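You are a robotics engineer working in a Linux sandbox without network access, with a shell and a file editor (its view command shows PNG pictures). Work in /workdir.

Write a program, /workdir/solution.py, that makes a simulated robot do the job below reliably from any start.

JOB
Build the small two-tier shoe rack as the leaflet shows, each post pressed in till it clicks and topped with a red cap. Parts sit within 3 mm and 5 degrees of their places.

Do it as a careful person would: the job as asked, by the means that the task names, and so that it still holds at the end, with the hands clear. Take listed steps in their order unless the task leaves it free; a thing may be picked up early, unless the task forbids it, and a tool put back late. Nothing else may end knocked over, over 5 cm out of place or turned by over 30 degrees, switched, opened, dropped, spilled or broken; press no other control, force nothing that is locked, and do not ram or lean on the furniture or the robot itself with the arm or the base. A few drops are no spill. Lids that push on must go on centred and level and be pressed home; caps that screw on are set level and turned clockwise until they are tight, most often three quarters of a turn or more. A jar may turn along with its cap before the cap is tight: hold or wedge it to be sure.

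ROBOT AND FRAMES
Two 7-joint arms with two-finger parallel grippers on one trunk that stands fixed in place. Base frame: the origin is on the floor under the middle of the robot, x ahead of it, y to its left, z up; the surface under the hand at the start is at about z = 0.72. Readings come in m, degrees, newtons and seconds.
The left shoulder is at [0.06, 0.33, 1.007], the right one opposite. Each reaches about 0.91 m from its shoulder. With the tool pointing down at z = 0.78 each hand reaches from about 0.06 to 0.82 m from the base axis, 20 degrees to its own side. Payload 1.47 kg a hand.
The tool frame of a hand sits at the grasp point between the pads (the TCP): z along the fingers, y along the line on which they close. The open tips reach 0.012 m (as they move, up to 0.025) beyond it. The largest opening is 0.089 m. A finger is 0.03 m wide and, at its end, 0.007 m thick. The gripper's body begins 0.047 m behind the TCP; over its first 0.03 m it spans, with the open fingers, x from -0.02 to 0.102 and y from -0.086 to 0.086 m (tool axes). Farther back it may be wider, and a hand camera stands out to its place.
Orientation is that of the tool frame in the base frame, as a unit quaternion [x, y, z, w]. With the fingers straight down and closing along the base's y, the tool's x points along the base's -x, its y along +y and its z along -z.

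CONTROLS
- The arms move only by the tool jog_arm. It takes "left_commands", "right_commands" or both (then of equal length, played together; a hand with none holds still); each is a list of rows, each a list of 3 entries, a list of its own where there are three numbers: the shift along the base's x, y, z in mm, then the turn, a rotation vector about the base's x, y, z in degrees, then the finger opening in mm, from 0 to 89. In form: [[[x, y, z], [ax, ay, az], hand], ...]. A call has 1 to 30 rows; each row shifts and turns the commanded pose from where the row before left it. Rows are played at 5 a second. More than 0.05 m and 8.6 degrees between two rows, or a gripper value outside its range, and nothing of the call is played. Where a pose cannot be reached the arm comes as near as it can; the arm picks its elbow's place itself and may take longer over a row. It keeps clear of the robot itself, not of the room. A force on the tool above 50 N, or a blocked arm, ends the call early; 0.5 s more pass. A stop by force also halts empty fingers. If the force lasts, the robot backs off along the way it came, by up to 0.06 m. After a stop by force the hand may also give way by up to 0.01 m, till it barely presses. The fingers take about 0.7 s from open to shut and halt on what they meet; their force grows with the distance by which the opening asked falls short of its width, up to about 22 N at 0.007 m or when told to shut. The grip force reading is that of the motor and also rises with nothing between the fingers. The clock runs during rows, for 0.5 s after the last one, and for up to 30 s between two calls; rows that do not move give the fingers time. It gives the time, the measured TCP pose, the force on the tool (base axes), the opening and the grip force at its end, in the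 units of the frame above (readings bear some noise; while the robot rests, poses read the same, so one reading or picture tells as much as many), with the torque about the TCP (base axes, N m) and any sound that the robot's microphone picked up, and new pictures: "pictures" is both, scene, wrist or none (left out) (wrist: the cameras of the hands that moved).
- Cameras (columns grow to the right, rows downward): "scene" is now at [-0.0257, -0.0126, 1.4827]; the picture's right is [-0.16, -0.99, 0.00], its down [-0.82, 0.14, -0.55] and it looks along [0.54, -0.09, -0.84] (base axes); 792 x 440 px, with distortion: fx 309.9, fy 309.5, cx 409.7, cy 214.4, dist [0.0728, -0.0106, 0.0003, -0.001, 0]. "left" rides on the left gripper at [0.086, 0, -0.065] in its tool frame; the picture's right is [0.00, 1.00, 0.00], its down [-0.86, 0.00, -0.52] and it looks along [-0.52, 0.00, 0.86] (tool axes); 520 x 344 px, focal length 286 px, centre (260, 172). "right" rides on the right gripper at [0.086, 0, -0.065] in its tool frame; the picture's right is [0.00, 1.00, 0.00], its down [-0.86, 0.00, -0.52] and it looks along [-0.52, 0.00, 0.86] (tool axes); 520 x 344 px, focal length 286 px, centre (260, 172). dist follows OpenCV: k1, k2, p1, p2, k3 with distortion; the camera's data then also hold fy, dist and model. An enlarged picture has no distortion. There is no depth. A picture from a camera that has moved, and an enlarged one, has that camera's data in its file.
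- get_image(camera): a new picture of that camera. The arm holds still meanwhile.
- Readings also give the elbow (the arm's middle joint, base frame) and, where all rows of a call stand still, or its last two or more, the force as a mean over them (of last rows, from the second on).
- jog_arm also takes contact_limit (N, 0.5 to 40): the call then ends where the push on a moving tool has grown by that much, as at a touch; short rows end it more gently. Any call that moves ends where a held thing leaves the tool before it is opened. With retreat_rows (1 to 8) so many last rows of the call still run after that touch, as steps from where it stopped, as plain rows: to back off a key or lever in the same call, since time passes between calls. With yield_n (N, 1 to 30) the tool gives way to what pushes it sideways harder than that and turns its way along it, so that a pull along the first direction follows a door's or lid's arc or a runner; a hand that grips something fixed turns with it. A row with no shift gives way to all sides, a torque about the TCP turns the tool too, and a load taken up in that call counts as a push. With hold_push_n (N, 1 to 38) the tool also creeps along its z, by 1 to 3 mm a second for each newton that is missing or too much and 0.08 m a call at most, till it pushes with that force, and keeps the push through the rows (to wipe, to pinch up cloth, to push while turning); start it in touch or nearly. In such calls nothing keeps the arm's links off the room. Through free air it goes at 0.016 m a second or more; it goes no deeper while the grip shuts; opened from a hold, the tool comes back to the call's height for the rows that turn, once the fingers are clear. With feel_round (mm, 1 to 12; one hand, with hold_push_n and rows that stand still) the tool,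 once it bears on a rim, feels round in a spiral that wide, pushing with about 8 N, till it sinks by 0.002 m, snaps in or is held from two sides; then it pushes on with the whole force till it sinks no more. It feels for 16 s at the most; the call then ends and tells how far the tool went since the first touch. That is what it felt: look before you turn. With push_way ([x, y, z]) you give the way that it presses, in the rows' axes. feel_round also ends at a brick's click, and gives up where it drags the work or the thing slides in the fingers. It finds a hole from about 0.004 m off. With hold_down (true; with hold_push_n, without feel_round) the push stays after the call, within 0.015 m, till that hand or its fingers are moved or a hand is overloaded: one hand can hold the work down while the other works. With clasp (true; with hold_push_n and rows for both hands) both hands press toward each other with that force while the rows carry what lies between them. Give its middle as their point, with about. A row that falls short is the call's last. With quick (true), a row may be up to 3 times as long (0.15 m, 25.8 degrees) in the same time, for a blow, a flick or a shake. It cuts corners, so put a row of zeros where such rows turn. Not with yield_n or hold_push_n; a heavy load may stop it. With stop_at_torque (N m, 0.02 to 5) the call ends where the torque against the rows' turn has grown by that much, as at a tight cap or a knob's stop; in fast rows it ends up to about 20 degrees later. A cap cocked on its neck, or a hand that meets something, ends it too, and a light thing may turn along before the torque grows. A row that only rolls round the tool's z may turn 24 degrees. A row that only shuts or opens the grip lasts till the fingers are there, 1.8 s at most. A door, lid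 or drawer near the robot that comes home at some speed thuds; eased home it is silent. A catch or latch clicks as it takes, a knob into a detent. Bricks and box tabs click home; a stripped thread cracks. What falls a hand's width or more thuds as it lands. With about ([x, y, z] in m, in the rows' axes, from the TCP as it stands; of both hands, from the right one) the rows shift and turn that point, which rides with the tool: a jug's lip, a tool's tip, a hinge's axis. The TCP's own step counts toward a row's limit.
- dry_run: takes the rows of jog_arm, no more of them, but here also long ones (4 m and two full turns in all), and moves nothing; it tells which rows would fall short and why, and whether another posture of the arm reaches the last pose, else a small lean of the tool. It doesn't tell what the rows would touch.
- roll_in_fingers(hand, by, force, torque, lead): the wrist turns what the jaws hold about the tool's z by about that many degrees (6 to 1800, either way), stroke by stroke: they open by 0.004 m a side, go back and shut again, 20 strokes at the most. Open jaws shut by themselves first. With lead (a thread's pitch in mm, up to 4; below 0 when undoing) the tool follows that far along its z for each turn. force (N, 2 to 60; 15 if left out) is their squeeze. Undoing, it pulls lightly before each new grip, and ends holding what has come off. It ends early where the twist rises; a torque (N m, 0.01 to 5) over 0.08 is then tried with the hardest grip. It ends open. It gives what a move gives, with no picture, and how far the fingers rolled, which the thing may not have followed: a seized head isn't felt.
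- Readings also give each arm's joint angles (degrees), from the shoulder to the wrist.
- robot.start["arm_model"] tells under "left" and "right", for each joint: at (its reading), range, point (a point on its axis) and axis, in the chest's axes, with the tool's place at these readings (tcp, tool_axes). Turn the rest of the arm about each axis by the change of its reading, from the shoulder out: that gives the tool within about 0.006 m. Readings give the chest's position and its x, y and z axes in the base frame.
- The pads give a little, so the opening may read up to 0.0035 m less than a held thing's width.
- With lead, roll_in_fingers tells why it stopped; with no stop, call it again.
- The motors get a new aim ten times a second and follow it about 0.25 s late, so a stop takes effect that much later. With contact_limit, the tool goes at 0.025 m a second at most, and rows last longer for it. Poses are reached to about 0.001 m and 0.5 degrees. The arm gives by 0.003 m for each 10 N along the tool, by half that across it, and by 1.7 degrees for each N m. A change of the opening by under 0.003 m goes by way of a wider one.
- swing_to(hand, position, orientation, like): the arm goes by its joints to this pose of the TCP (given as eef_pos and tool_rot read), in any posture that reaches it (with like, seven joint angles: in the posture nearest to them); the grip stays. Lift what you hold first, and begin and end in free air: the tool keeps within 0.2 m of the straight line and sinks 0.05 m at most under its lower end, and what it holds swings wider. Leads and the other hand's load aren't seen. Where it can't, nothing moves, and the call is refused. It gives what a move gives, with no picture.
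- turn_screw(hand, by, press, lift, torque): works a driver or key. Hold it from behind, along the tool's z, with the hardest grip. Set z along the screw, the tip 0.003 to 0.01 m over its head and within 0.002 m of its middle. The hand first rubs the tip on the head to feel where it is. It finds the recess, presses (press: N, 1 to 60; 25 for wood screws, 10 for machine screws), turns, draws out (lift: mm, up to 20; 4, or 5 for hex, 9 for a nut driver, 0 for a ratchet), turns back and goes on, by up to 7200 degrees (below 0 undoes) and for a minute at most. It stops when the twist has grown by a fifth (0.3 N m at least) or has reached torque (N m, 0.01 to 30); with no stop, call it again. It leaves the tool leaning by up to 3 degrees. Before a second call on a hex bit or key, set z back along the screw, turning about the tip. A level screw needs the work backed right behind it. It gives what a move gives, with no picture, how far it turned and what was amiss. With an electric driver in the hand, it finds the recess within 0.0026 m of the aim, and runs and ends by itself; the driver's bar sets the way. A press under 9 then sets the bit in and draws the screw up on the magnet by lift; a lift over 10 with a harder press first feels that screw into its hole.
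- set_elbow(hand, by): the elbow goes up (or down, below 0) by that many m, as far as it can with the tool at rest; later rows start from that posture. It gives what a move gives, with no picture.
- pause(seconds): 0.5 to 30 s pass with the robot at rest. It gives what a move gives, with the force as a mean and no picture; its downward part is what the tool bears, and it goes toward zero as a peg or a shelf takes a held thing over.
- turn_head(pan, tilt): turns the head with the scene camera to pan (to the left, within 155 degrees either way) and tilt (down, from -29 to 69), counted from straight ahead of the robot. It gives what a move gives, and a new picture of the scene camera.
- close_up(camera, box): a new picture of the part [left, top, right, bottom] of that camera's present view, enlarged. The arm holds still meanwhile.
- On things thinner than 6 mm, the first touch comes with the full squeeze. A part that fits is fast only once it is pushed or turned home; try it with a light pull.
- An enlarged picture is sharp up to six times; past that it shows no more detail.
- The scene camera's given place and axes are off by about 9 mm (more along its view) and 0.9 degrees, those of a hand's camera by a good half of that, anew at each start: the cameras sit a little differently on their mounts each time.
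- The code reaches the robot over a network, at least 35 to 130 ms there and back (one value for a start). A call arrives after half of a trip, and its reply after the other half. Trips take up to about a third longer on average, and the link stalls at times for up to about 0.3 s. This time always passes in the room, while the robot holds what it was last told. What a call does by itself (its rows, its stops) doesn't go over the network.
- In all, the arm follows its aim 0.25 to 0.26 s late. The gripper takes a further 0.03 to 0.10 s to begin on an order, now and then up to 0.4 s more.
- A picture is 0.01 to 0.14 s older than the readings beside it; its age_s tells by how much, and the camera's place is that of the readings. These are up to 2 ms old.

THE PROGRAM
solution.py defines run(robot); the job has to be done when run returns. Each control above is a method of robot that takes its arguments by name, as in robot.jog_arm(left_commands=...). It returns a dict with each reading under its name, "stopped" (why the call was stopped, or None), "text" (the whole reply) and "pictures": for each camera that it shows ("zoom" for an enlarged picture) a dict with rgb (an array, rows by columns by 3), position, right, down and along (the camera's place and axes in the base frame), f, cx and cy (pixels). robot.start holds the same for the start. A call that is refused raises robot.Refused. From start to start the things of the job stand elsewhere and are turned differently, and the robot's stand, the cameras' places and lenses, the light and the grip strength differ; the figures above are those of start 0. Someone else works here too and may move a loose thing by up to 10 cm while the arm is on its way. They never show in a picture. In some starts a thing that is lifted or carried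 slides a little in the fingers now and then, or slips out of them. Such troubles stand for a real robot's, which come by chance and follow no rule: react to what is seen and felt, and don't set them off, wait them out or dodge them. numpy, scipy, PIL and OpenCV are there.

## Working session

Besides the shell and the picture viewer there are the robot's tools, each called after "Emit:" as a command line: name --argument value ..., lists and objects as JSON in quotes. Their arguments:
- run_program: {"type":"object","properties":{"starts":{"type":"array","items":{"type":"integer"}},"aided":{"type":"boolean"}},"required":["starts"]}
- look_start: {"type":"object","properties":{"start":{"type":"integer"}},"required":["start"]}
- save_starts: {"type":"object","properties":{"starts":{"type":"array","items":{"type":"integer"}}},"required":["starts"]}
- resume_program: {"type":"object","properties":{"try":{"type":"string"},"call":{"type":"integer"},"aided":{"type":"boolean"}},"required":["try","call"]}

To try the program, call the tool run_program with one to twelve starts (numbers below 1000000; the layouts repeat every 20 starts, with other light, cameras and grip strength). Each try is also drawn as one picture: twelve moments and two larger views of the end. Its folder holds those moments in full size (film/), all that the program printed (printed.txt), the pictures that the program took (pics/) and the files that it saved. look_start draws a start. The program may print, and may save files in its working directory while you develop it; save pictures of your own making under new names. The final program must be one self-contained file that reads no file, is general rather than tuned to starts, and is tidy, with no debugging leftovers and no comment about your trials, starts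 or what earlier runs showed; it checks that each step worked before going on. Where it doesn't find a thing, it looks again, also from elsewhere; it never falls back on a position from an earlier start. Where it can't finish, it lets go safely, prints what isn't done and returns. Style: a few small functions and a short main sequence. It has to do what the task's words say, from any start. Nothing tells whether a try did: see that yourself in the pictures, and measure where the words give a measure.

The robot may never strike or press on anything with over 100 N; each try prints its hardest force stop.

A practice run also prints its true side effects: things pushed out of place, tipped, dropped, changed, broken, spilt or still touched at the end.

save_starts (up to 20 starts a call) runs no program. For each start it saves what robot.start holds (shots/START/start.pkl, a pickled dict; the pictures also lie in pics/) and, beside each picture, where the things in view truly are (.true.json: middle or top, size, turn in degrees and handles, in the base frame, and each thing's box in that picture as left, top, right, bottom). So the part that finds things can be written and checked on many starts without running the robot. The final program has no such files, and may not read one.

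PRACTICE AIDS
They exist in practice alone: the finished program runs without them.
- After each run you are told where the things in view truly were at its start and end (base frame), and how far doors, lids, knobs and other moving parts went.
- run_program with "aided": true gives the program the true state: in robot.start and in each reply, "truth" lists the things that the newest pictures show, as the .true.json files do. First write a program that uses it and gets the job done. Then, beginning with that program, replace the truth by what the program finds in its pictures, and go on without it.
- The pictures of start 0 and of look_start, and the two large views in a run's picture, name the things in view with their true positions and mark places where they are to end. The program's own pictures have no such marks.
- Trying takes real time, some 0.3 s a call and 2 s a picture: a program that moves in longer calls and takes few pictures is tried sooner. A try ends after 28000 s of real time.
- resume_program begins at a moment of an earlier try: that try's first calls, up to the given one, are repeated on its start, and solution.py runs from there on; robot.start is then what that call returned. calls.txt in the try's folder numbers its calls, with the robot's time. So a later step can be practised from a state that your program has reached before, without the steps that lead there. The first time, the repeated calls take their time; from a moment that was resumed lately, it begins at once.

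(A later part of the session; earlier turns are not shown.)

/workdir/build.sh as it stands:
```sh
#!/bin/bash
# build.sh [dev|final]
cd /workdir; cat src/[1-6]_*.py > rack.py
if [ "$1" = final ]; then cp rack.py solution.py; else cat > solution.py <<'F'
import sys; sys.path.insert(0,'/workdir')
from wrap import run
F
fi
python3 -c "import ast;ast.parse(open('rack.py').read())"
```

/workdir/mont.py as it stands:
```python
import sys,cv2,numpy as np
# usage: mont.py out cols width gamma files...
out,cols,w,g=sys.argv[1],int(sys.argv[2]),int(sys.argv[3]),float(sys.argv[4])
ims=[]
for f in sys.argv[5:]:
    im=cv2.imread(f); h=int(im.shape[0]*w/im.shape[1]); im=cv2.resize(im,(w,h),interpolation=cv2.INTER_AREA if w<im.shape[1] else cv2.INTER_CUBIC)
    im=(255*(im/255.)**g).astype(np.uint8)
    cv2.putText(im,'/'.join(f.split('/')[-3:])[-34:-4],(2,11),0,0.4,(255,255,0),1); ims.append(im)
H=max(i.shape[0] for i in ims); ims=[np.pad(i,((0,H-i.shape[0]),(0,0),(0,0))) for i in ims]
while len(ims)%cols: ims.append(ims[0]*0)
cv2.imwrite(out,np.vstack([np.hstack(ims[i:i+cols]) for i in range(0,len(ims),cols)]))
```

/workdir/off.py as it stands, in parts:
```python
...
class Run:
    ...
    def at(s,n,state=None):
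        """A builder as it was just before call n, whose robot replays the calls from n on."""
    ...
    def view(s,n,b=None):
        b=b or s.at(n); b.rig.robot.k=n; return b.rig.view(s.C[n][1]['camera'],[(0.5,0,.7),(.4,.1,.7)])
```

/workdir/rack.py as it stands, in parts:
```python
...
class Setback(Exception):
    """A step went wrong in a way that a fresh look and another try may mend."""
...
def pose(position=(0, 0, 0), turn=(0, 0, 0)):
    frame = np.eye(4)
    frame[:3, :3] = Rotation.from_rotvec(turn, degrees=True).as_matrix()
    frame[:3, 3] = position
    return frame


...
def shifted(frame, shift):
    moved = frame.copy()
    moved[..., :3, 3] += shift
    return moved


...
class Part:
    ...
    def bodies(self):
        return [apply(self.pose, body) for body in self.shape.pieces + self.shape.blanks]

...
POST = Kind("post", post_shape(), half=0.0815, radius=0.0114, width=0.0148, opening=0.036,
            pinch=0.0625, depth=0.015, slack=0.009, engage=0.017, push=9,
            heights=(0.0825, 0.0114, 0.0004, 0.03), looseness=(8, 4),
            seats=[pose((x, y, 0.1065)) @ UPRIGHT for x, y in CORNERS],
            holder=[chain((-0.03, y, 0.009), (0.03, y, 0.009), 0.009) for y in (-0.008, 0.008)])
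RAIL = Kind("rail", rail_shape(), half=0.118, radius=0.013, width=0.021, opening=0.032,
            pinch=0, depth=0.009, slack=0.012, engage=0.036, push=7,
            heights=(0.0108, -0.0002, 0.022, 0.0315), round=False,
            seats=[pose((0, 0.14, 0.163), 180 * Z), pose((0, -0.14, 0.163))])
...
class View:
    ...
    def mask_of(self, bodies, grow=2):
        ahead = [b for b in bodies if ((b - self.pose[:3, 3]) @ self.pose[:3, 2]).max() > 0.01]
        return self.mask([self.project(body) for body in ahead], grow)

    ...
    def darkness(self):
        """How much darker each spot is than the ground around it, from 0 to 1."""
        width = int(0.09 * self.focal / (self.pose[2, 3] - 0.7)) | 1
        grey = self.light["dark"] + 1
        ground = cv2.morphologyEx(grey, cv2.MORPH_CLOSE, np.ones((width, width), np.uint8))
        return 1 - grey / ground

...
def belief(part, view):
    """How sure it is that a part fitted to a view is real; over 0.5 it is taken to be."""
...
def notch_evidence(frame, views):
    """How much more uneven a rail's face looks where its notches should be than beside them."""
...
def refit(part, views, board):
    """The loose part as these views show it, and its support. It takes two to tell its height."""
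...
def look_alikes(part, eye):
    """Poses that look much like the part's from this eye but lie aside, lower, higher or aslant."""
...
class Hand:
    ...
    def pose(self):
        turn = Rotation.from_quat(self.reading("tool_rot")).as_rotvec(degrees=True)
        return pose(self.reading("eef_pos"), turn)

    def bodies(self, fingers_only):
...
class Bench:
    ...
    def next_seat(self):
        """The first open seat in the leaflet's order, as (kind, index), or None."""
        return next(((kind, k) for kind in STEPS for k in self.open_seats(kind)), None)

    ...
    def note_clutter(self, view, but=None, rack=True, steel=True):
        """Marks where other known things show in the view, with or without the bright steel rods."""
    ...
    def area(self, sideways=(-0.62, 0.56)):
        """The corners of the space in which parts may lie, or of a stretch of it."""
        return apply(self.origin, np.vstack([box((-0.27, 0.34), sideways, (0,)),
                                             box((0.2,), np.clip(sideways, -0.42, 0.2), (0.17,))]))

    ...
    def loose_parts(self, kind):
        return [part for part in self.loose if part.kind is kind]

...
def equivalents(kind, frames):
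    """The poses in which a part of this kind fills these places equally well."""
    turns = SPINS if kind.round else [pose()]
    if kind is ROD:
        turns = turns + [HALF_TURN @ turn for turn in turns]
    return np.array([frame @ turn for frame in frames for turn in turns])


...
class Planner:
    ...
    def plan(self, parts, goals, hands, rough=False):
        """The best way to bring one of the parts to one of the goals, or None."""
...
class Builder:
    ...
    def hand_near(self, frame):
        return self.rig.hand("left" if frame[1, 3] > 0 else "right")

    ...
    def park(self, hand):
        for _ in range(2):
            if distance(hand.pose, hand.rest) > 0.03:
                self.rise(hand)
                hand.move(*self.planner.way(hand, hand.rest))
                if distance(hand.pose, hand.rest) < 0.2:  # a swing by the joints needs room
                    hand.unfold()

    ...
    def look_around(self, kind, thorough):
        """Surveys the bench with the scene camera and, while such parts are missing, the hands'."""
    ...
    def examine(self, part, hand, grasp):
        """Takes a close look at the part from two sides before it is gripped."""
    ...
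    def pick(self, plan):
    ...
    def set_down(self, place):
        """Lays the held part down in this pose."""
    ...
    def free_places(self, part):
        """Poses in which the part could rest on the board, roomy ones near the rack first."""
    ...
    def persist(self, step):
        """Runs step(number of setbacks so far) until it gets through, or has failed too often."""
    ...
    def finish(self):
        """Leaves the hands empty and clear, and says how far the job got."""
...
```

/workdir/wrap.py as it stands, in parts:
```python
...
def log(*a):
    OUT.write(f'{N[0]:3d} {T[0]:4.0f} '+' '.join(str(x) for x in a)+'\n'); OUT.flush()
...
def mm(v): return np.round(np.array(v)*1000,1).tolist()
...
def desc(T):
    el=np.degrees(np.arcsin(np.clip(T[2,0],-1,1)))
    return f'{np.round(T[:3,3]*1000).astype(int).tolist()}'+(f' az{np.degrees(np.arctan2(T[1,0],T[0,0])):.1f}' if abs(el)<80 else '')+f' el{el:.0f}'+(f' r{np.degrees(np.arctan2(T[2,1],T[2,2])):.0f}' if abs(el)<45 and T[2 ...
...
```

View /workdir/m.jpg

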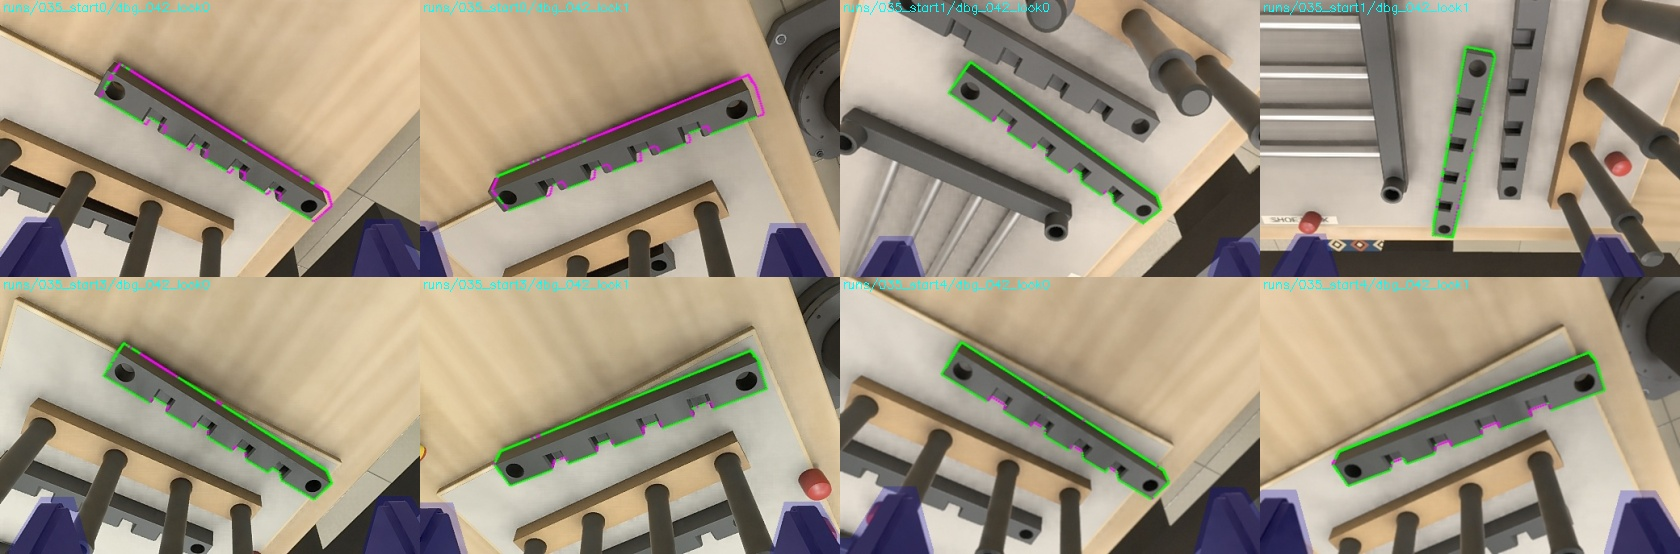

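```bash
cd /workdir; for s in 1 3 4; do echo == $s; tail -5 runs/035_start$s/log.txt | cut -c1-200; done; cat t32.py; cat > t35.py <<'F'
from off import *
R=Run('035_start0'); ns=[i for i,c in enumerate(R.C) if c[0]=='close_up'][-2:]
views=[]
for n in ns:
    b=R.at(n); v=R.view(n,b); part=min(b.bench.loose_parts(RAIL),key=lambda q:q.pose[0,3]); b.bench.note_clutter(v,but=part); views.append(v)
eye=b.rig.pictures['scene']['position']
for st in look_alikes(part,eye)[:8]:
    seen,share=refit(Part(RAIL,st),views,b.bench.board)
    singles=[Part(part.kind, fit(seen.shape, seen.pose, [view], (0.002,) * 3 + (0.1,) * 3,reaches=(0.005, 0.002, 0.0012))) for view in views]
    print(desc(seen.pose),round(share,2),[round(belief(s,v),2) for s,v in zip(singles,views)],round(notch_evidence(seen.pose,views),2))
    if st is not None and share>.5:
        for s,v in zip(singles,views):
            inside=v.mask_of(s.bodies(),0)>0; print('   ',np.percentile(v.darkness[inside],25),v.colourful[inside].mean())
F
python3 t35.py
```

```text
== 1
    LAST['choice']=f'TIP {angle} {best[0].cost:.2f} {desc(best[1])}'; b.pick(best[0]); b.set_down(best[1])
                                  ~~~~^^^
TypeError: 'NoneType' object is not subscriptable

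 42   91 END real 88 cpu 24
== 3
    LAST['choice']=f'TIP {angle} {best[0].cost:.2f} {desc(best[1])}'; b.pick(best[0]); b.set_down(best[1])
                                  ~~~~^^^
TypeError: 'NoneType' object is not subscriptable

 42   79 END real 65 cpu 14
== 4
    LAST['choice']=f'TIP {angle} {best[0].cost:.2f} {desc(best[1])}'; b.pick(best[0]); b.set_down(best[1])
                                  ~~~~^^^
TypeError: 'NoneType' object is not subscriptable

 42   89 END real 80 cpu 16
from off import *
import sys
# rail examines: replay
def ex(name,n):
    R=Run(name); zs=[i for i in range(n-8,n+1) if R.C[i][0]=='close_up' and R.C[i][1]['camera']!='scene'][-2:]
    b=R.at(zs[0]); 
    views=[R.view(i) for i in zs]
    part=min(b.bench.loose_parts(RAIL),key=lambda p:norm(views[0].project(p.pose[:3,3])-views[0].size/2))
    for v in views: b.bench.note_clutter(v,but=part)
    t=time.time(); s=pin_down(part,views,b.rig.pictures['scene']['position'],b.bench.board)
    print(name,n,desc(part.pose),'->',s and (desc(s.pose),round(support(s.shape,s.pose,views),2),round(notch_evidence(s.pose,views),2)),round(time.time()-t,1),flush=True)
import glob
for name in sys.argv[1:]:
    L=open(f'runs/{name}/log.txt').read().split('\n')
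    for l in L:
        if 'PICK rail' in l or 'SETBACK a rail shows' in l or 'SETBACK a rail is not where' in l: ex(name,int(l.split()[0]))
[382, -473, 741] az-5.2 el-0 0.5 [0.3, 0.45] 0.71
[382, -469, 730] az-5.0 el1 0.5 [0.51, 0.39] 0.87
[374, -459, 760] az175.3 el1 r90 0.22 [0, 0] 0.01
[382, -473, 741] az-5.2 el-0 0.5 [0.31, 0.44] 0.71
    0.5501514 0.12331969608416131
    0.57986116 0.12897207885081774
[365, -476, 752] az-5.5 el1 0.46 [0.2, 0.07] 0.71
[380, -452, 737] az175.6 el-0 0.05 [0, 0] 1.12
[382, -470, 734] az-4.4 el-0 0.52 [0.44, 0.45] 0.84
    0.55025554 0.12563965477736194
    0.5831975 0.1402383728462236
[358, -461, 769] az-5.3 el0 0.21 [0, 0] -0.01
```

```bash
cd /workdir; cat > harness5.py <<'F'
import sys,os; sys.path.insert(0,'/workdir')
import wrap,numpy as np
from wrap import *
s=int(os.getcwd().split('start')[-1])
def truth(b):
    b.rig.view('scene',b.bench.area())
    log('  true',*[f"{mm(t['centre'])}y{t['yaw']:.0f}t{t['tilt']}" for t in TRUTH.get('t',[]) if 'rail' in t['name']])
def tip(b,angle,n):
    b.look_around(RAIL,False)
    part=min(b.bench.loose_parts(RAIL),key=lambda q:q.pose[0,3]); pl=b.planner.plan([part],equivalents(RAIL,[b.bench.rack@RAIL.seats[0]]),b.rig.hands)
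    b.examine(part,pl.hand if pl else b.hand_near(part.pose),pl and pl.grasp); log('  seen',desc(part.pose))
    b.bench.loose.remove(part); d=RAIL.depth; RAIL.depth=-0.002; best=None
    for place in b.free_places(part):
        stop=shifted(place@pose(turn=(angle+90*part.roll)*X),0.017*Z)
        pl=b.planner.plan([part],equivalents(RAIL,[stop]),b.rig.hands,True)
        if pl and (not best or pl.cost<best[0].cost): best=pl,stop
    b.bench.loose.append(part); RAIL.depth=d
    if not best: raise Setback('no tip plan')
    LAST['choice']=f'TIP {angle} {best[0].cost:.2f} {desc(best[1])}'; b.pick(best[0]); b.set_down(best[1])
    b.bench.loose.pop()
def main(p):
    b=Builder(p); b.persist(b.prepare)
    for k in range(4): b.persist(partial(b.fill,POST,k))
    sd=Builder.set_down
    def sd2(b,place):
        sd(b,place)
        for h in b.rig.hands: b.park(h)
        truth(b)
    Builder.set_down=sd2; rack.ATTEMPTS=3
    try:
        b.persist(partial(tip,b,[56,-56][s%2]))
        rack.ATTEMPTS=5
        while b.bench.next_seat()[0] is RAIL: b.persist(partial(b.fill,*b.bench.next_seat()))
        print('rails done')
    except Setback as e: print('gave up',e)
    b.finish()
def run(robot): wrap.run(robot,main)
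F
./build.sh dev; cp harness5.py solution.py
```

```text
(no output)
```

Emit:
run_program --starts '[1,2,3,4,8,13]' --aided true

```text
start 1: the program ran to its end; ended at 986 s after 556 calls; force stops 0; side effects: none; picture: runs/036_start1/film.png
truly, at the start (base frame, m): notched rail middle [0.396, -0.093, 0.742], turned 81.0 degrees; notched rail middle [0.46, -0.155, 0.742], turned 90.0 degrees; steel rod middle [0.44, 0.336, 0.747], turned 0.0 degrees; steel rod middle [0.44, 0.386, 0.747], turned 0.0 degrees; steel rod middle [0.44, 0.436, 0.747], turned 0.0 degrees; steel rod middle [0.44, 0.486, 0.747], turned 0.0 degrees; red end cap middle [0.292, 0.244, 0.742], turned 38.0 degrees; red end cap middle [0.29, 0.303, 0.742], turned -3.0 degrees; red end cap middle [0.291, 0.101, 0.742], turned 103.0 degrees; red end cap middle [0.387, -0.278, 0.742], turned 56.0 degrees; round post middle [0.34, -0.225, 0.813], turned -90.0 degrees; round post middle [0.41, -0.225, 0.813], turned -90.0 degrees; round post middle [0.48, -0.225, 0.813], turned -90.0 degrees; round post middle [0.55, -0.225, 0.813], turned -90.0 degrees; lower tier middle [0.47, 0.12, 0.752], turned -90.0 degrees; yellow duster middle [0.585, -0.448, 0.74], its own corners [[0.63, -0.352, 0.73], [0.6, -0.438, 0.72], [0.557, -0.54, 0.729], [0.576, -0.558, 0.747]], 19% lying open
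truly, at the end (base frame, m): notched rail middle [0.471, -0.019, 0.894], turned 90.0 degrees; notched rail middle [0.471, 0.26, 0.894], turned -90.0 degrees; steel rod middle [0.44, 0.336, 0.747], turned 0.0 degrees; steel rod middle [0.44, 0.386, 0.747], turned 0.0 degrees; steel rod middle [0.44, 0.436, 0.747], turned 0.0 degrees; steel rod middle [0.44, 0.486, 0.747], turned 0.0 degrees; red end cap middle [0.292, 0.244, 0.742], turned 38.0 degrees; red end cap middle [0.29, 0.303, 0.742], turned -3.0 degrees; red end cap middle [0.291, 0.101, 0.742], turned 103.0 degrees; red end cap middle [0.387, -0.278, 0.742], turned 56.0 degrees; round post middle [0.366, 0.26, 0.838], turned 0.0 degrees; round post middle [0.576, 0.26, 0.838], turned -90.0 degrees; round post middle [0.366, -0.02, 0.838], turned -105.0 degrees; round post middle [0.576, -0.02, 0.838], turned -60.0 degrees
Trying again: a rail has slipped out.
Trying again: a rail would not go in.
Trying again: the hand did not get where it should.
Trying again: a rail has moved.
Trying again: a rail has moved.
Trying again: a rail has moved.
rails done
Not fitted: 4 rod(s), 4 cap(s)

start 2: the program ran to its end; ended at 450 s after 279 calls; force stops 0; side effects: none; picture: runs/036_start2/film.png
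truly, at the start (base frame, m): notched rail middle [0.478, -0.297, 0.742], turned 90.0 degrees; notched rail middle [0.51, -0.427, 0.742], turned -85.0 degrees; steel rod middle [0.44, 0.186, 0.747], turned 0.0 degrees; steel rod middle [0.44, 0.236, 0.747], turned 0.0 degrees; steel rod middle [0.44, 0.286, 0.747], turned 0.0 degrees; steel rod middle [0.44, 0.336, 0.747], turned 0.0 degrees; red end cap middle [0.305, -0.07, 0.742], turned -116.0 degrees; red end cap middle [0.314, 0.142, 0.742], turned 52.0 degrees; red end cap middle [0.287, -0.301, 0.742], turned 133.0 degrees; red end cap middle [0.498, -0.229, 0.742], turned -156.0 degrees; round post middle [0.34, -0.375, 0.813], turned -90.0 degrees; round post middle [0.41, -0.375, 0.813], turned -90.0 degrees; round post middle [0.48, -0.375, 0.813], turned -90.0 degrees; round post middle [0.55, -0.375, 0.813], turned -90.0 degrees; yellow duster middle [0.585, -0.598, 0.74], its own corners [[0.63, -0.502, 0.73], [0.6, -0.588, 0.72], [0.557, -0.69, 0.729], [0.575, -0.708, 0.747]], 19% lying open; lower tier middle [0.47, -0.03, 0.752], turned -90.0 degrees
truly, at the end (base frame, m): notched rail middle [0.469, 0.11, 0.894], turned -89.0 degrees; notched rail middle [0.472, -0.17, 0.894], turned 91.0 degrees; steel rod middle [0.44, 0.186, 0.747], turned 0.0 degrees; steel rod middle [0.44, 0.236, 0.747], turned 0.0 degrees; steel rod middle [0.44, 0.286, 0.747], turned 0.0 degrees; steel rod middle [0.44, 0.336, 0.747], turned 0.0 degrees; red end cap middle [0.305, -0.07, 0.742], turned -116.0 degrees; red end cap middle [0.314, 0.142, 0.742], turned 52.0 degrees; red end cap middle [0.287, -0.301, 0.742], turned 133.0 degrees; red end cap middle [0.498, -0.229, 0.742], turned -156.0 degrees;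 round post middle [0.364, 0.109, 0.838], turned 16.0 degrees; round post middle [0.367, -0.171, 0.838], turned -29.0 degrees; round post middle [0.574, 0.111, 0.838], turned 31.0 degrees; round post middle [0.577, -0.169, 0.838], turned -104.0 degrees
Trying again: no tip plan.
rails done
Not fitted: 4 rod(s), 4 cap(s)

start 3: the program ran to its end; ended at 297 s after 195 calls; force stops 0; side effects: none; picture: runs/036_start3/film.png
truly, at the start (base frame, m): notched rail middle [0.401, -0.404, 0.742], turned 84.0 degrees; notched rail middle [0.46, -0.255, 0.742], turned 90.0 degrees; steel rod middle [0.44, 0.236, 0.747], turned 0.0 degrees; steel rod middle [0.44, 0.286, 0.747], turned 0.0 degrees; steel rod middle [0.44, 0.336, 0.747], turned 0.0 degrees; steel rod middle [0.44, 0.386, 0.747], turned 0.0 degrees; red end cap middle [0.315, 0.157, 0.742], turned 41.0 degrees; red end cap middle [0.279, -0.252, 0.742], turned -88.0 degrees; red end cap middle [0.3, -0.107, 0.742], turned 93.0 degrees; red end cap middle [0.291, -0.187, 0.742], turned 141.0 degrees; round post middle [0.34, -0.325, 0.813], turned -90.0 degrees; round post middle [0.41, -0.325, 0.813], turned -90.0 degrees; round post middle [0.48, -0.325, 0.813], turned -90.0 degrees; round post middle [0.55, -0.325, 0.813], turned -90.0 degrees; lower tier middle [0.47, 0.02, 0.752], turned -90.0 degrees; shoe rack work board middle [0.44, 0.02, 0.734], turned -90.0 degrees
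truly, at the end (base frame, m): notched rail middle [0.401, -0.404, 0.742], turned 84.0 degrees; notched rail middle [0.46, -0.255, 0.742], turned 90.0 degrees; steel rod middle [0.44, 0.236, 0.747], turned 0.0 degrees; steel rod middle [0.44, 0.286, 0.747], turned 0.0 degrees; steel rod middle [0.44, 0.336, 0.747], turned 0.0 degrees; steel rod middle [0.44, 0.386, 0.747], turned 0.0 degrees; red end cap middle [0.315, 0.157, 0.742], turned 41.0 degrees; red end cap middle [0.279, -0.252, 0.742], turned -88.0 degrees; red end cap middle [0.3, -0.107, 0.742], turned 93.0 degrees; red end cap middle [0.291, -0.187, 0.742], turned 141.0 degrees; round post middle [0.365, 0.159, 0.838], turned 1.0 degrees; round post middle [0.367, -0.121, 0.838], turned -14.0 degrees; round post middle [0.575, 0.161, 0.838], turned -44.0 degrees; round post middle [0.577, -0.119, 0.838], turned -74.0 degrees
Trying again: no tip plan.
Trying again: no tip plan.
Trying again: no tip plan.
gave up no tip plan
Not fitted: 2 rail(s), 4 rod(s), 4 cap(s)

start 4: the program ran to its end; ended at 329 s after 201 calls; force stops 0; side effects: none; picture: runs/036_start4/film.png
truly, at the start (base frame, m): notched rail middle [0.383, -0.34, 0.742], turned 84.0 degrees; notched rail middle [0.46, -0.205, 0.742], turned 90.0 degrees; steel rod middle [0.44, 0.286, 0.747], turned 0.0 degrees; steel rod middle [0.44, 0.336, 0.747], turned 0.0 degrees; steel rod middle [0.44, 0.386, 0.747], turned 0.0 degrees; steel rod middle [0.44, 0.436, 0.747], turned 0.0 degrees; red end cap middle [0.352, 0.249, 0.742], turned 85.0 degrees; red end cap middle [0.295, 0.095, 0.742], turned -112.0 degrees; red end cap middle [0.276, -0.06, 0.742], turned -162.0 degrees; red end cap middle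 [0.504, -0.139, 0.742], turned 111.0 degrees; round post middle [0.34, -0.275, 0.813], turned -90.0 degrees; round post middle [0.41, -0.275, 0.813], turned -90.0 degrees; round post middle [0.48, -0.275, 0.813], turned -90.0 degrees; round post middle [0.55, -0.275, 0.813], turned -90.0 degrees; lower tier middle [0.47, 0.07, 0.752], turned -90.0 degrees; shoe rack work board middle [0.44, 0.07, 0.734], turned -90.0 degrees
truly, at the end (base frame, m): notched rail middle [0.383, -0.34, 0.742], turned 84.0 degrees; notched rail middle [0.46, -0.205, 0.742], turned 90.0 degrees; steel rod middle [0.44, 0.286, 0.747], turned 0.0 degrees; steel rod middle [0.44, 0.336, 0.747], turned 0.0 degrees; steel rod middle [0.44, 0.386, 0.747], turned 0.0 degrees; steel rod middle [0.44, 0.436, 0.747], turned 0.0 degrees; red end cap middle [0.352, 0.249, 0.742], turned 85.0 degrees; red end cap middle [0.295, 0.095, 0.742], turned -112.0 degrees; red end cap middle [0.276, -0.06, 0.742], turned -162.0 degrees; red end cap middle [0.504, -0.139, 0.742], turned 111.0 degrees; round post middle [0.574, 0.211, 0.838], turned -90.0 degrees; round post middle [0.364, 0.21, 0.838], turned -60.0 degrees; round post middle [0.365, -0.07, 0.838], turned -105.0 degrees; round post middle [0.575, -0.069, 0.838], turned -105.0 degrees
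Trying again: no tip plan.
Trying again: no tip plan.
Trying again: no tip plan.
gave up no tip plan
Not fitted: 2 rail(s), 4 rod(s), 4 cap(s)

start 8: the program ran to its end; ended at 459 s after 279 calls; force stops 0; side effects: none; picture: runs/036_start8/film.png
truly, at the start (base frame, m): notched rail middle [0.41, -0.14, 0.742], turned -90.0 degrees; notched rail middle [0.41, -0.205, 0.742], turned 90.0 degrees; steel rod middle [0.39, 0.286, 0.747], turned 0.0 degrees; steel rod middle [0.39, 0.336, 0.747], turned 0.0 degrees; steel rod middle [0.39, 0.386, 0.747], turned 0.0 degrees; steel rod middle [0.39, 0.436, 0.747], turned 0.0 degrees; red end cap middle [0.227, 0.155, 0.742], turned -1.0 degrees; red end cap middle [0.252, 0.061, 0.742], turned 152.0 degrees; red end cap middle [0.251, 0.006, 0.742], turned -5.0 degrees; red end cap middle [0.298, -0.319, 0.742], turned 162.0 degrees; round post middle [0.29, -0.275, 0.813], turned -90.0 degrees; round post middle [0.36, -0.275, 0.813], turned -90.0 degrees; round post middle [0.43, -0.275, 0.813], turned -90.0 degrees; round post middle [0.5, -0.275, 0.813], turned -90.0 degrees; leaflet middle [0.683, 0.02, 0.853], turned -86.0 degrees; lower tier middle [0.42, 0.07, 0.752], turned -90.0 degrees
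truly, at the end (base frame, m): notched rail middle [0.421, 0.21, 0.894], turned -90.0 degrees; notched rail middle [0.419, -0.07, 0.894], turned 90.0 degrees; steel rod middle [0.39, 0.286, 0.747], turned 0.0 degrees; steel rod middle [0.39, 0.336, 0.747], turned 0.0 degrees; steel rod middle [0.39, 0.386, 0.747], turned 0.0 degrees; steel rod middle [0.39, 0.436, 0.747], turned 0.0 degrees; red end cap middle [0.227, 0.155, 0.742], turned -1.0 degrees; red end cap middle [0.252, 0.061, 0.742], turned 152.0 degrees; red end cap middle [0.251, 0.006, 0.742], turned -5.0 degrees; red end cap middle [0.298, -0.319, 0.742], turned 162.0 degrees; round post middle [0.316, 0.211, 0.838], turned -90.0 degrees; round post middle [0.526, 0.21, 0.838], turned -45.0 degrees; round post middle [0.314, -0.069, 0.838], turned -15.0 degrees; round post middle [0.524, -0.07, 0.838], turned -30.0 degrees; yellow duster middle [0.535, -0.498, 0.74], its own corners [[0.58, -0.402, 0.73], [0.55, -0.488, 0.72], [0.507, -0.59, 0.729], [0.526, -0.608, 0.747]], 19% lying open
rails done
Not fitted: 4 rod(s), 4 cap(s)

start 13: the program ran to its end; ended at 581 s after 354 calls; force stops 0; side effects: none; picture: runs/036_start13/film.png
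truly, at the start (base frame, m): notched rail middle [0.61, -0.19, 0.742], turned -90.0 degrees; notched rail middle [0.543, -0.395, 0.742], turned -76.0 degrees; steel rod middle [0.59, 0.236, 0.747], turned 0.0 degrees; steel rod middle [0.59, 0.286, 0.747], turned 0.0 degrees; steel rod middle [0.59, 0.336, 0.747], turned 0.0 degrees; steel rod middle [0.59, 0.386, 0.747], turned 0.0 degrees; red end cap middle [0.473, 0.062, 0.742], turned -132.0 degrees; red end cap middle [0.429, -0.179, 0.742], turned -115.0 degrees; red end cap middle [0.436, 0.015, 0.742], turned -27.0 degrees; red end cap middle [0.445, -0.086, 0.742], turned 46.0 degrees; round post middle [0.49, -0.325, 0.813], turned -90.0 degrees; round post middle [0.56, -0.325, 0.813], turned -90.0 degrees; round post middle [0.63, -0.325, 0.813], turned -90.0 degrees; round post middle [0.7, -0.325, 0.813], turned -90.0 degrees; lower tier middle [0.62, 0.02, 0.752], turned -90.0 degrees; shoe rack work board middle [0.59, 0.02, 0.734], turned -90.0 degrees
truly, at the end (base frame, m): notched rail middle [0.62, 0.161, 0.894], turned -90.0 degrees; notched rail middle [0.621, -0.119, 0.894], turned 90.0 degrees; steel rod middle [0.59, 0.236, 0.747], turned 0.0 degrees; steel rod middle [0.59, 0.286, 0.747], turned 0.0 degrees; steel rod middle [0.59, 0.336, 0.747], turned 0.0 degrees; steel rod middle [0.59, 0.386, 0.747], turned 0.0 degrees; red end cap middle [0.473, 0.062, 0.742], turned -132.0 degrees; red end cap middle [0.429, -0.179, 0.742], turned -115.0 degrees; red end cap middle [0.436, 0.015, 0.742], turned -27.0 degrees; red end cap middle [0.445, -0.086, 0.742], turned 46.0 degrees; round post middle [0.725, 0.161, 0.838], turned -44.0 degrees; round post middle [0.515, 0.16, 0.838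], turned 45.0 degrees; round post middle [0.516, -0.12, 0.838], turned -105.0 degrees; round post middle [0.726, -0.119, 0.838], turned -75.0 degrees
Trying again: no tip plan.
Trying again: no tip plan.
Trying again: no tip plan.
Trying again: a rail lies where the fingers cannot take it.
Trying again: a rail lies where the fingers cannot take it.
rails done
Not fitted: 4 rod(s), 4 cap(s)
```

```bash
cd /workdir; ./lg.sh 036_start1 160 560 120
```

```text
== runs/036_start1
169 262 set True [-0.3,0.4,-0.7] F[-4.0,-3.1,10.8] conf 0.63 err[0.5,0.3,-0.5] rack [1.3,-0.0]
177 278 seen [396,-92,742] az-9.2 el-0
177 278 PICK TIP -56 6.82 [290,-55,761] az-89.9 el0 r-56 look 0.90 err[0.1,0.7,-0.4] y81
188 302 ! jog_arm heard: thud | stopped in row 7 (left hand): the held thing left the tool; the commanded pose is now the measured one
188 302 short left [-0.1,-0.3,0.6] 0.3 J[68,21,-24,91,9,70,33]
189 303 SETBACK a rail has slipped out
192 309 survey scene +rail[398,-93]-9 missing [0,0,0,0]
198 322 seen [397,-92,742] az-9.0 el0
198 322 PICK TIP -56 7.02 [290,-55,761] az-89.9 el0 r-56 look 0.90 err[0.5,0.7,-0.3] y81
209 346 picked last 0.89 0.0258
222 373 true [251.0,-55.0,733.0]y174t90 [460.0,-155.0,742.0]y90t0
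224 373 survey scene +rail[251,-55]91 missing [0,0,0,0]
226 382 short left [3.0,0.5,3.5] 0.4 J[38,11,27,104,-5,66,6]
229 385 PICK rail 0 left 0.97 [253,-56,746] az90.4 el1 yaw90 tilt-0 look 0.76 err[2.4,-1.0,12.5] y174 t90
240 405 picked last 0.95 0.0222
244 408 held 0.59 0.01 slid [15.6,0.0,9.1] 0.0 err[16.1,0.2,3.1] y-147 t90 yaw180 tilt0
250 416 touch 957.1 5
256 426 free True [ 0.14 0.11 -0.49] 961.1
261 428 held 0.54 0.05 slid [-15.4,-0.1,2.1] -0.3 err[0.7,-0.6,0.7] y-5 t90 yaw180 tilt0
267 436 touch 959.9 5
274 463 free True [-0.22 0.16 -0.59] 964.3
279 464 held 0.50 0.06 slid [-0.4,0.0,2.2] 0.5 err[0.6,0.3,-2.0] y180 t90 yaw180 tilt0
283 471 touch 959.4 5
290 498 free True [ 0.05 -0.02 -0.65] 962.1
295 499 held 0.47 0.04 slid [-0.0,-0.0,-0.5] -0.1 err[0.5,0.4,-2.2] y-3 t90 yaw180 tilt-0
299 506 touch 959.2 5
306 533 free True [-0.23 -0.09 -0.35] 962.9
307 534 SETBACK a rail would not go in
314 551 touch 762.1 3
319 560 true [253.0,-56.0,733.0]y1t90 [460.0,-155.0,742.0]y90t0
328 574 FELT rail False 959.2
335 587 PICK rail 0 left 1.12 [254,-55,745] az90.6 el2 yaw91 tilt-0 look 0.70 err[1.2,0.8,12.4] y1 t90
343 605 picked last 0.86 0.022
347 608 held 0.47 0.01 slid [-3.9,0.3,8.2] 0.2 err[-5.4,-0.4,4.0] y-175 t90 yaw180 tilt2
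353 616 touch 960.1 5
359 626 free True [-0.02 0.07 -0.3 ] 964.1
364 627 held 0.52 0.01 slid [0.4,0.1,-1.3] -0.4 err[-4.6,0.0,4.4] y-8 t90 yaw180 tilt1
370 635 touch 959.8 5
377 662 free True [-0.24 -0.06 -0.2 ] 962.8
382 663 held 0.58 0.01 slid [0.8,0.1,-0.8] -0.5 err[-4.3,-0.7,4.8] y5 t90 yaw180 tilt2
384 667 short left [1.6,0.6,3.8] 0.5 J[-6,-11,15,130,3,58,7]
387 669 SETBACK the hand did not get where it should
388 670 short left [-5.4,-0.5,-11.3] 0.9 J[-6,-13,15,127,4,63,7]
391 685 touch 763.7 3
396 695 true [256.0,-60.0,733.0]y0t90 [460.0,-155.0,742.0]y90t0
405 709 FELT rail False 959.4
412 724 PICK rail 0 left 1.54 [460,-154,742] az0.2 el-0 yaw0 tilt-0 look 0.98 err[0.2,0.9,-0.1] y90
423 739 picked last 0.97 0.026
427 744 held 0.98 0.94 slid [0.2,-0.1,5.0] -0.5 err[-0.1,0.7,0.3] y-90 yaw180 tilt-0
439 760 set True [0.6,-0.1,0.6] F[-3.8,0.7,8.0] conf 0.91 err[-0.2,0.7,-0.2] y-90 rack [1.2,0.2]
444 772 PICK rail 1 right 0.63 [259,-58,739] az90.1 el0 yaw270 tilt-0 look 0.76 err[3.0,2.0,5.6] y0 t90
452 789 SETBACK a rail has moved
455 794 survey scene +rail[252,-59]-90 -rail[256,-59]90 missing [0,0,0,0]
460 803 PICK rail 1 right 2.47 [256,-59,731] az-89.9 el-0 r90 yaw270 tilt-0 via [395,-90,759] az-179.9 el0 r42 look 0.82 err[-0.0,1.0,-2.3] y0 t90
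468 824 SETBACK a rail has moved
476 836 PICK rail 1 right 2.94 [256,-59,731] az-89.8 el0 r91 yaw270 tilt-0 via [395,-90,759] az-179.9 el0 r42 look 0.84 err[-0.4,0.9,-2.1] y0 t90
487 863 picked last 0.51 0.022
493 878 touch 764.8 3
500 890 true [395.0,-103.0,742.0]y-90t0 [471.0,260.0,894.0]y-90t0
505 901 PICK rail 1 left 1.27 [394,-102,742] az-179.9 el0 yaw0 tilt-0 look 0.95 err[-0.5,0.6,-0.3] y-90
513 912 SETBACK a rail has moved
517 920 survey scene +rail[410,-161]180 -rail[387,-105]-180 missing [0,0,0,0]
522 930 PICK rail 1 right 0.97 [409,-161,742] az179.7 el-0 yaw180 tilt-0 look 0.93 err[-0.5,-0.4,-0.1] y-90
535 952 picked last 0.96 0.0261
539 958 held 0.80 0.99 slid [-0.5,0.2,1.2] 0.0 err[1.2,0.2,-1.5] y90 yaw0 tilt-0
553 976 set True [0.8,0.3,-1.2] F[-1.4,-1.6,6.9] conf 0.98 err[0.1,0.0,-0.2] y90 rack [0.9,0.2]
556 986 END real 976 cpu 124
```

```bash
cd /workdir; for s in 2 8 13; do ./lg.sh 036_start$s 160 560 40 | grep -v 'survey\|  set \|follow'; done
```

```text
== runs/036_start2
171 262 set True [-1.2,0.3,-1.3] F[-4.2,-2.6,8.4] conf 0.98 err[0.8,-0.4,-1.3] rack [-0.2,0.4]
178 276 seen [479,-297,741] az0.3 el-0
178 276 SETBACK no tip plan
182 287 short right [-1.9,1.1,4.0] 0.4 J[4,7,0,107,0,65,4]
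185 290 seen [479,-298,741] az0.4 el0
185 290 PICK TIP 56 6.39 [450,-310,761] az-179.6 el-0 r56 look 0.95 err[0.6,-0.6,-1.0] y90
193 310 picked last 1.00 0.0259
200 330 touch 762.6 3
207 343 true [451.0,-326.0,742.0]y-89t0 [510.0,-427.0,742.0]y-85t0
214 354 PICK rail 0 right 1.76 [451,-326,741] az-178.8 el-0 yaw181 tilt-0 look 0.92 err[0.4,-0.4,-0.9] y-89
225 369 picked last 1.00 0.0261
229 372 held 0.89 0.01 slid [-0.9,-0.0,-0.3] 0.5 err[0.2,0.2,-0.6] y-89 yaw181 tilt-0
243 392 set True [0.2,-0.2,0.0] F[-1.1,0.0,5.9] conf 0.90 err[-0.0,-0.7,-0.6] y-89 rack [1.6,-0.4]
247 400 PICK rail 1 right 1.65 [511,-427,741] az-174.2 el-0 yaw186 tilt-0 look 0.89 err[0.9,-0.5,-0.9] y-85
258 416 picked last 0.97 0.026
262 422 held 1.00 0.91 slid [-4.4,-0.8,0.3] -0.2 err[3.7,0.1,-0.8] y91 yaw1 tilt0
276 440 set True [0.8,-0.1,-0.3] F[0.3,-1.1,6.6] conf 0.92 err[0.6,-0.4,-0.9] y91 rack [-0.7,-0.2]
279 450 END real 437 cpu 46
== runs/036_start8
172 267 set True [0.1,0.1,0.2] F[-1.7,-2.3,11.4] conf 0.95 err[-0.7,0.1,-0.8] rack [-0.1,0.2]
180 285 seen [411,-204,742] az-0.1 el-0
180 285 PICK TIP 56 6.70 [345,-209,760] az179.9 el0 r56 look 0.93 err[0.6,0.8,-0.5] y90
181 295 short left [0.5,6.1,3.2] 0.3 J[-7,-34,-38,126,-20,82,23]
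192 312 picked last 1.00 0.0268
199 330 touch 763.1 3
207 348 true [410.0,-140.0,742.0]y-90t0 [344.0,-223.0,742.0]y-90t0
214 360 PICK rail 0 left 0.86 [410,-140,742] az180.0 el-0 yaw180 tilt-0 look 0.91 err[0.2,0.2,-0.5] y-90
225 376 picked last 0.95 0.0259
229 379 held 0.85 0.96 slid [0.9,-0.1,-0.0] -0.5 err[0.6,0.7,-1.2] y-90 yaw180 tilt0
239 396 short left [-0.5,0.5,-4.2] 0.6 J[17,-18,2,136,0,62,18]
242 397 set True [1.4,-0.5,-0.0] F[-1.3,0.8,5.6] conf 0.89 err[0.3,0.3,-0.3] y-90 rack [0.3,-0.1]
244 405 short right [-1.0,-3.9,3.8] 0.4 J[10,-17,5,133,2,64,14]
246 408 short right [0.2,5.0,-2.2] 0.2 J[-3,-29,8,144,4,65,62]
247 408 PICK rail 1 right 1.22 [344,-223,741] az179.6 el0 yaw180 tilt-0 look 0.97 err[0.5,0.5,-0.9] y-90
258 425 picked last 0.91 0.026
262 431 held 0.98 0.97 slid [-1.0,0.3,0.3] 0.0 err[0.8,0.1,-1.1] y90 yaw0 tilt-0
276 450 set True [0.1,0.2,-0.4] F[1.6,-0.6,6.7] conf 0.89 err[-0.3,0.3,-0.5] y90 rack [-0.4,0.2]
279 459 END real 437 cpu 40
== runs/036_start13
172 275 set True [0.6,0.1,0.4] F[-4.4,-2.6,8.8] conf 0.94 err[-0.0,0.4,-0.5] rack [0.3,0.7]
179 287 seen [543,-394,742] az-166.1 el-0
179 287 SETBACK no tip plan
186 300 seen [543,-394,742] az-166.2 el-0
186 300 SETBACK no tip plan
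194 316 seen [543,-394,742] az-166.2 el-0
194 316 SETBACK no tip plan
201 329 seen [544,-394,742] az-165.8 el0
201 329 PICK TIP -56 8.36 [546,-260,760] az-179.8 el0 r-56 look 0.84 err[0.9,1.0,-0.0] y-76
209 345 picked last 0.88 0.0267
216 359 touch 765.3 3
222 369 true [622.0,-235.0,742.0]y-74t0 [538.0,-229.0,748.0]y-73t59
229 378 DRAG rail [621,-234,742] az-163.4 el0 [29.0,-7.8,0.0]
236 392 touch 777.3 3
238 396 FELT rail True 777.4
238 396 SETBACK a rail lies where the fingers cannot take it
238 396 [621,-234,742] az-163.4 el0 look 0.97 err[-0.6,0.7,0.1] y-74
247 410 DRAG rail [541,-236,744] az-162.9 el-0 r-89 [15.0,26.0,0.0]
254 420 touch 781.7 3
256 424 FELT rail True 781.7
256 424 SETBACK a rail lies where the fingers cannot take it
256 424 [541,-236,744] az-162.9 el-0 r-89 look 0.92 err[-0.1,0.9,0.2] y-77 t90
264 440 PICK rail 0 right 2.68 [648,-243,742] az-161.8 el-0 yaw198 tilt24 look 0.91 err[-0.6,0.4,0.1] y-72
275 455 picked last 0.94 0.026
279 458 held 0.95 0.95 slid [-0.4,-0.3,0.6] -0.4 err[0.5,-0.1,0.1] y-90 yaw180 tilt24
288 474 short right [-0.5,0.2,-5.2] 0.1 J[44,45,4,58,-22,62,54]
291 475 set True [0.5,-0.4,-0.6] F[-1.9,-1.8,6.0] conf 0.95 err[-0.5,-0.1,0.3] y-90 rack [0.7,0.4]
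295 481 PICK rail 1 right 3.50 [555,-211,745] az-162.9 el-0 r-91 yaw197 tilt-0 via [598,-189,758] az0.2 el-0 r-42 look 0.92 err[0.1,0.2,0.8] y-77 t90
306 501 picked last 0.96 0.022
313 521 touch 766.5 3
320 533 true [620.0,161.0,894.0]y-90t0 [598.0,-197.0,742.0]y89t0
324 541 PICK rail 1 right 0.59 [598,-196,742] az-0.5 el0 yaw180 tilt-0 look 0.88 err[0.2,0.9,-0.0] y89
335 557 picked last 0.92 0.0262
339 558 held 0.98 0.84 slid [0.8,-0.1,0.7] -0.7 err[1.1,-0.1,-0.4] y90 yaw180 tilt-0
353 576 set True [1.0,-0.1,-0.5] F[-2.1,-1.1,6.4] conf 0.92 err[0.0,0.1,0.2] y90 rack [0.1,0.6]
354 581 END real 547 cpu 62
```

```bash
cd /workdir; python3 mont.py m.jpg 4 420 1 runs/036_start1/dbg_{229,335,444,460}_look*.jpg runs/036_start1/dbg_{449,45[0-2],46[5-8],48[0-5],51[0-2]}_last*.jpg 2>/dev/null; ls runs/036_start1/dbg_*last*; grep -h 'picked' runs/03[0-4]*/log.txt | grep -o 'picked last [0-9.]* 0.02[0-9]*' | awk '{printf "%.4f\n",$4}' | sort | uniq -c
```

```text
runs/036_start1/dbg_050_last0.jpg
runs/036_start1/dbg_079_last0.jpg
runs/036_start1/dbg_114_last0.jpg
runs/036_start1/dbg_147_last0.jpg
runs/036_start1/dbg_184_last0.jpg
runs/036_start1/dbg_205_last0.jpg
runs/036_start1/dbg_236_last0.jpg
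runs/036_start1/dbg_339_last0.jpg
runs/036_start1/dbg_419_last0.jpg
runs/036_start1/dbg_451_last0.jpg
runs/036_start1/dbg_467_last0.jpg
runs/036_start1/dbg_483_last0.jpg
runs/036_start1/dbg_512_last0.jpg
runs/036_start1/dbg_531_last0.jpg
      1 0.0231
      3 0.0232
      3 0.0233
      9 0.0234
     16 0.0235
     10 0.0236
     10 0.0237
     11 0.0238
     11 0.0239
     17 0.0240
      6 0.0241
      5 0.0242
      3 0.0243
      1 0.0244
      9 0.0258
     12 0.0259
     21 0.0260
     11 0.0261
      7 0.0262
      5 0.0263
```

View /workdir/m.jpg

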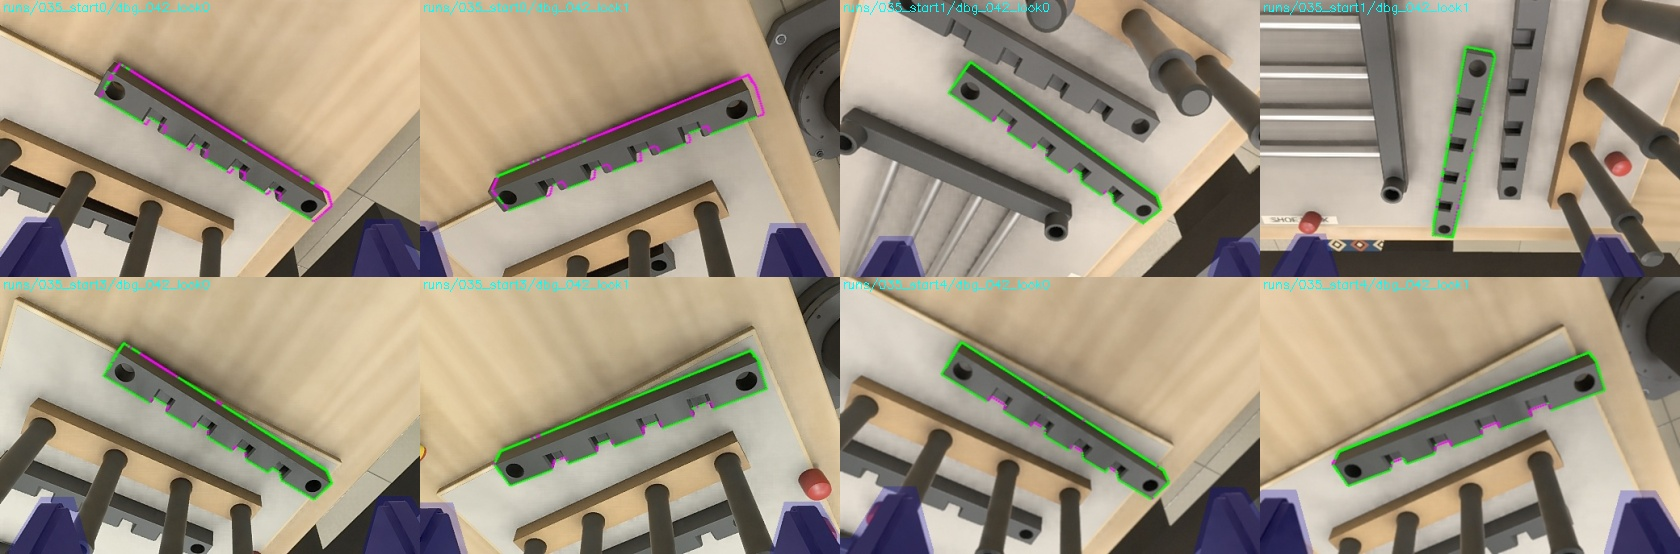

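```bash
cd /workdir; python3 mont.py m.jpg 4 420 1 runs/036_start1/dbg_{229,335,444,460}_look*.jpg runs/036_start1/dbg_{236,451,467,483}_last*.jpg
```

```text
(no output)
```

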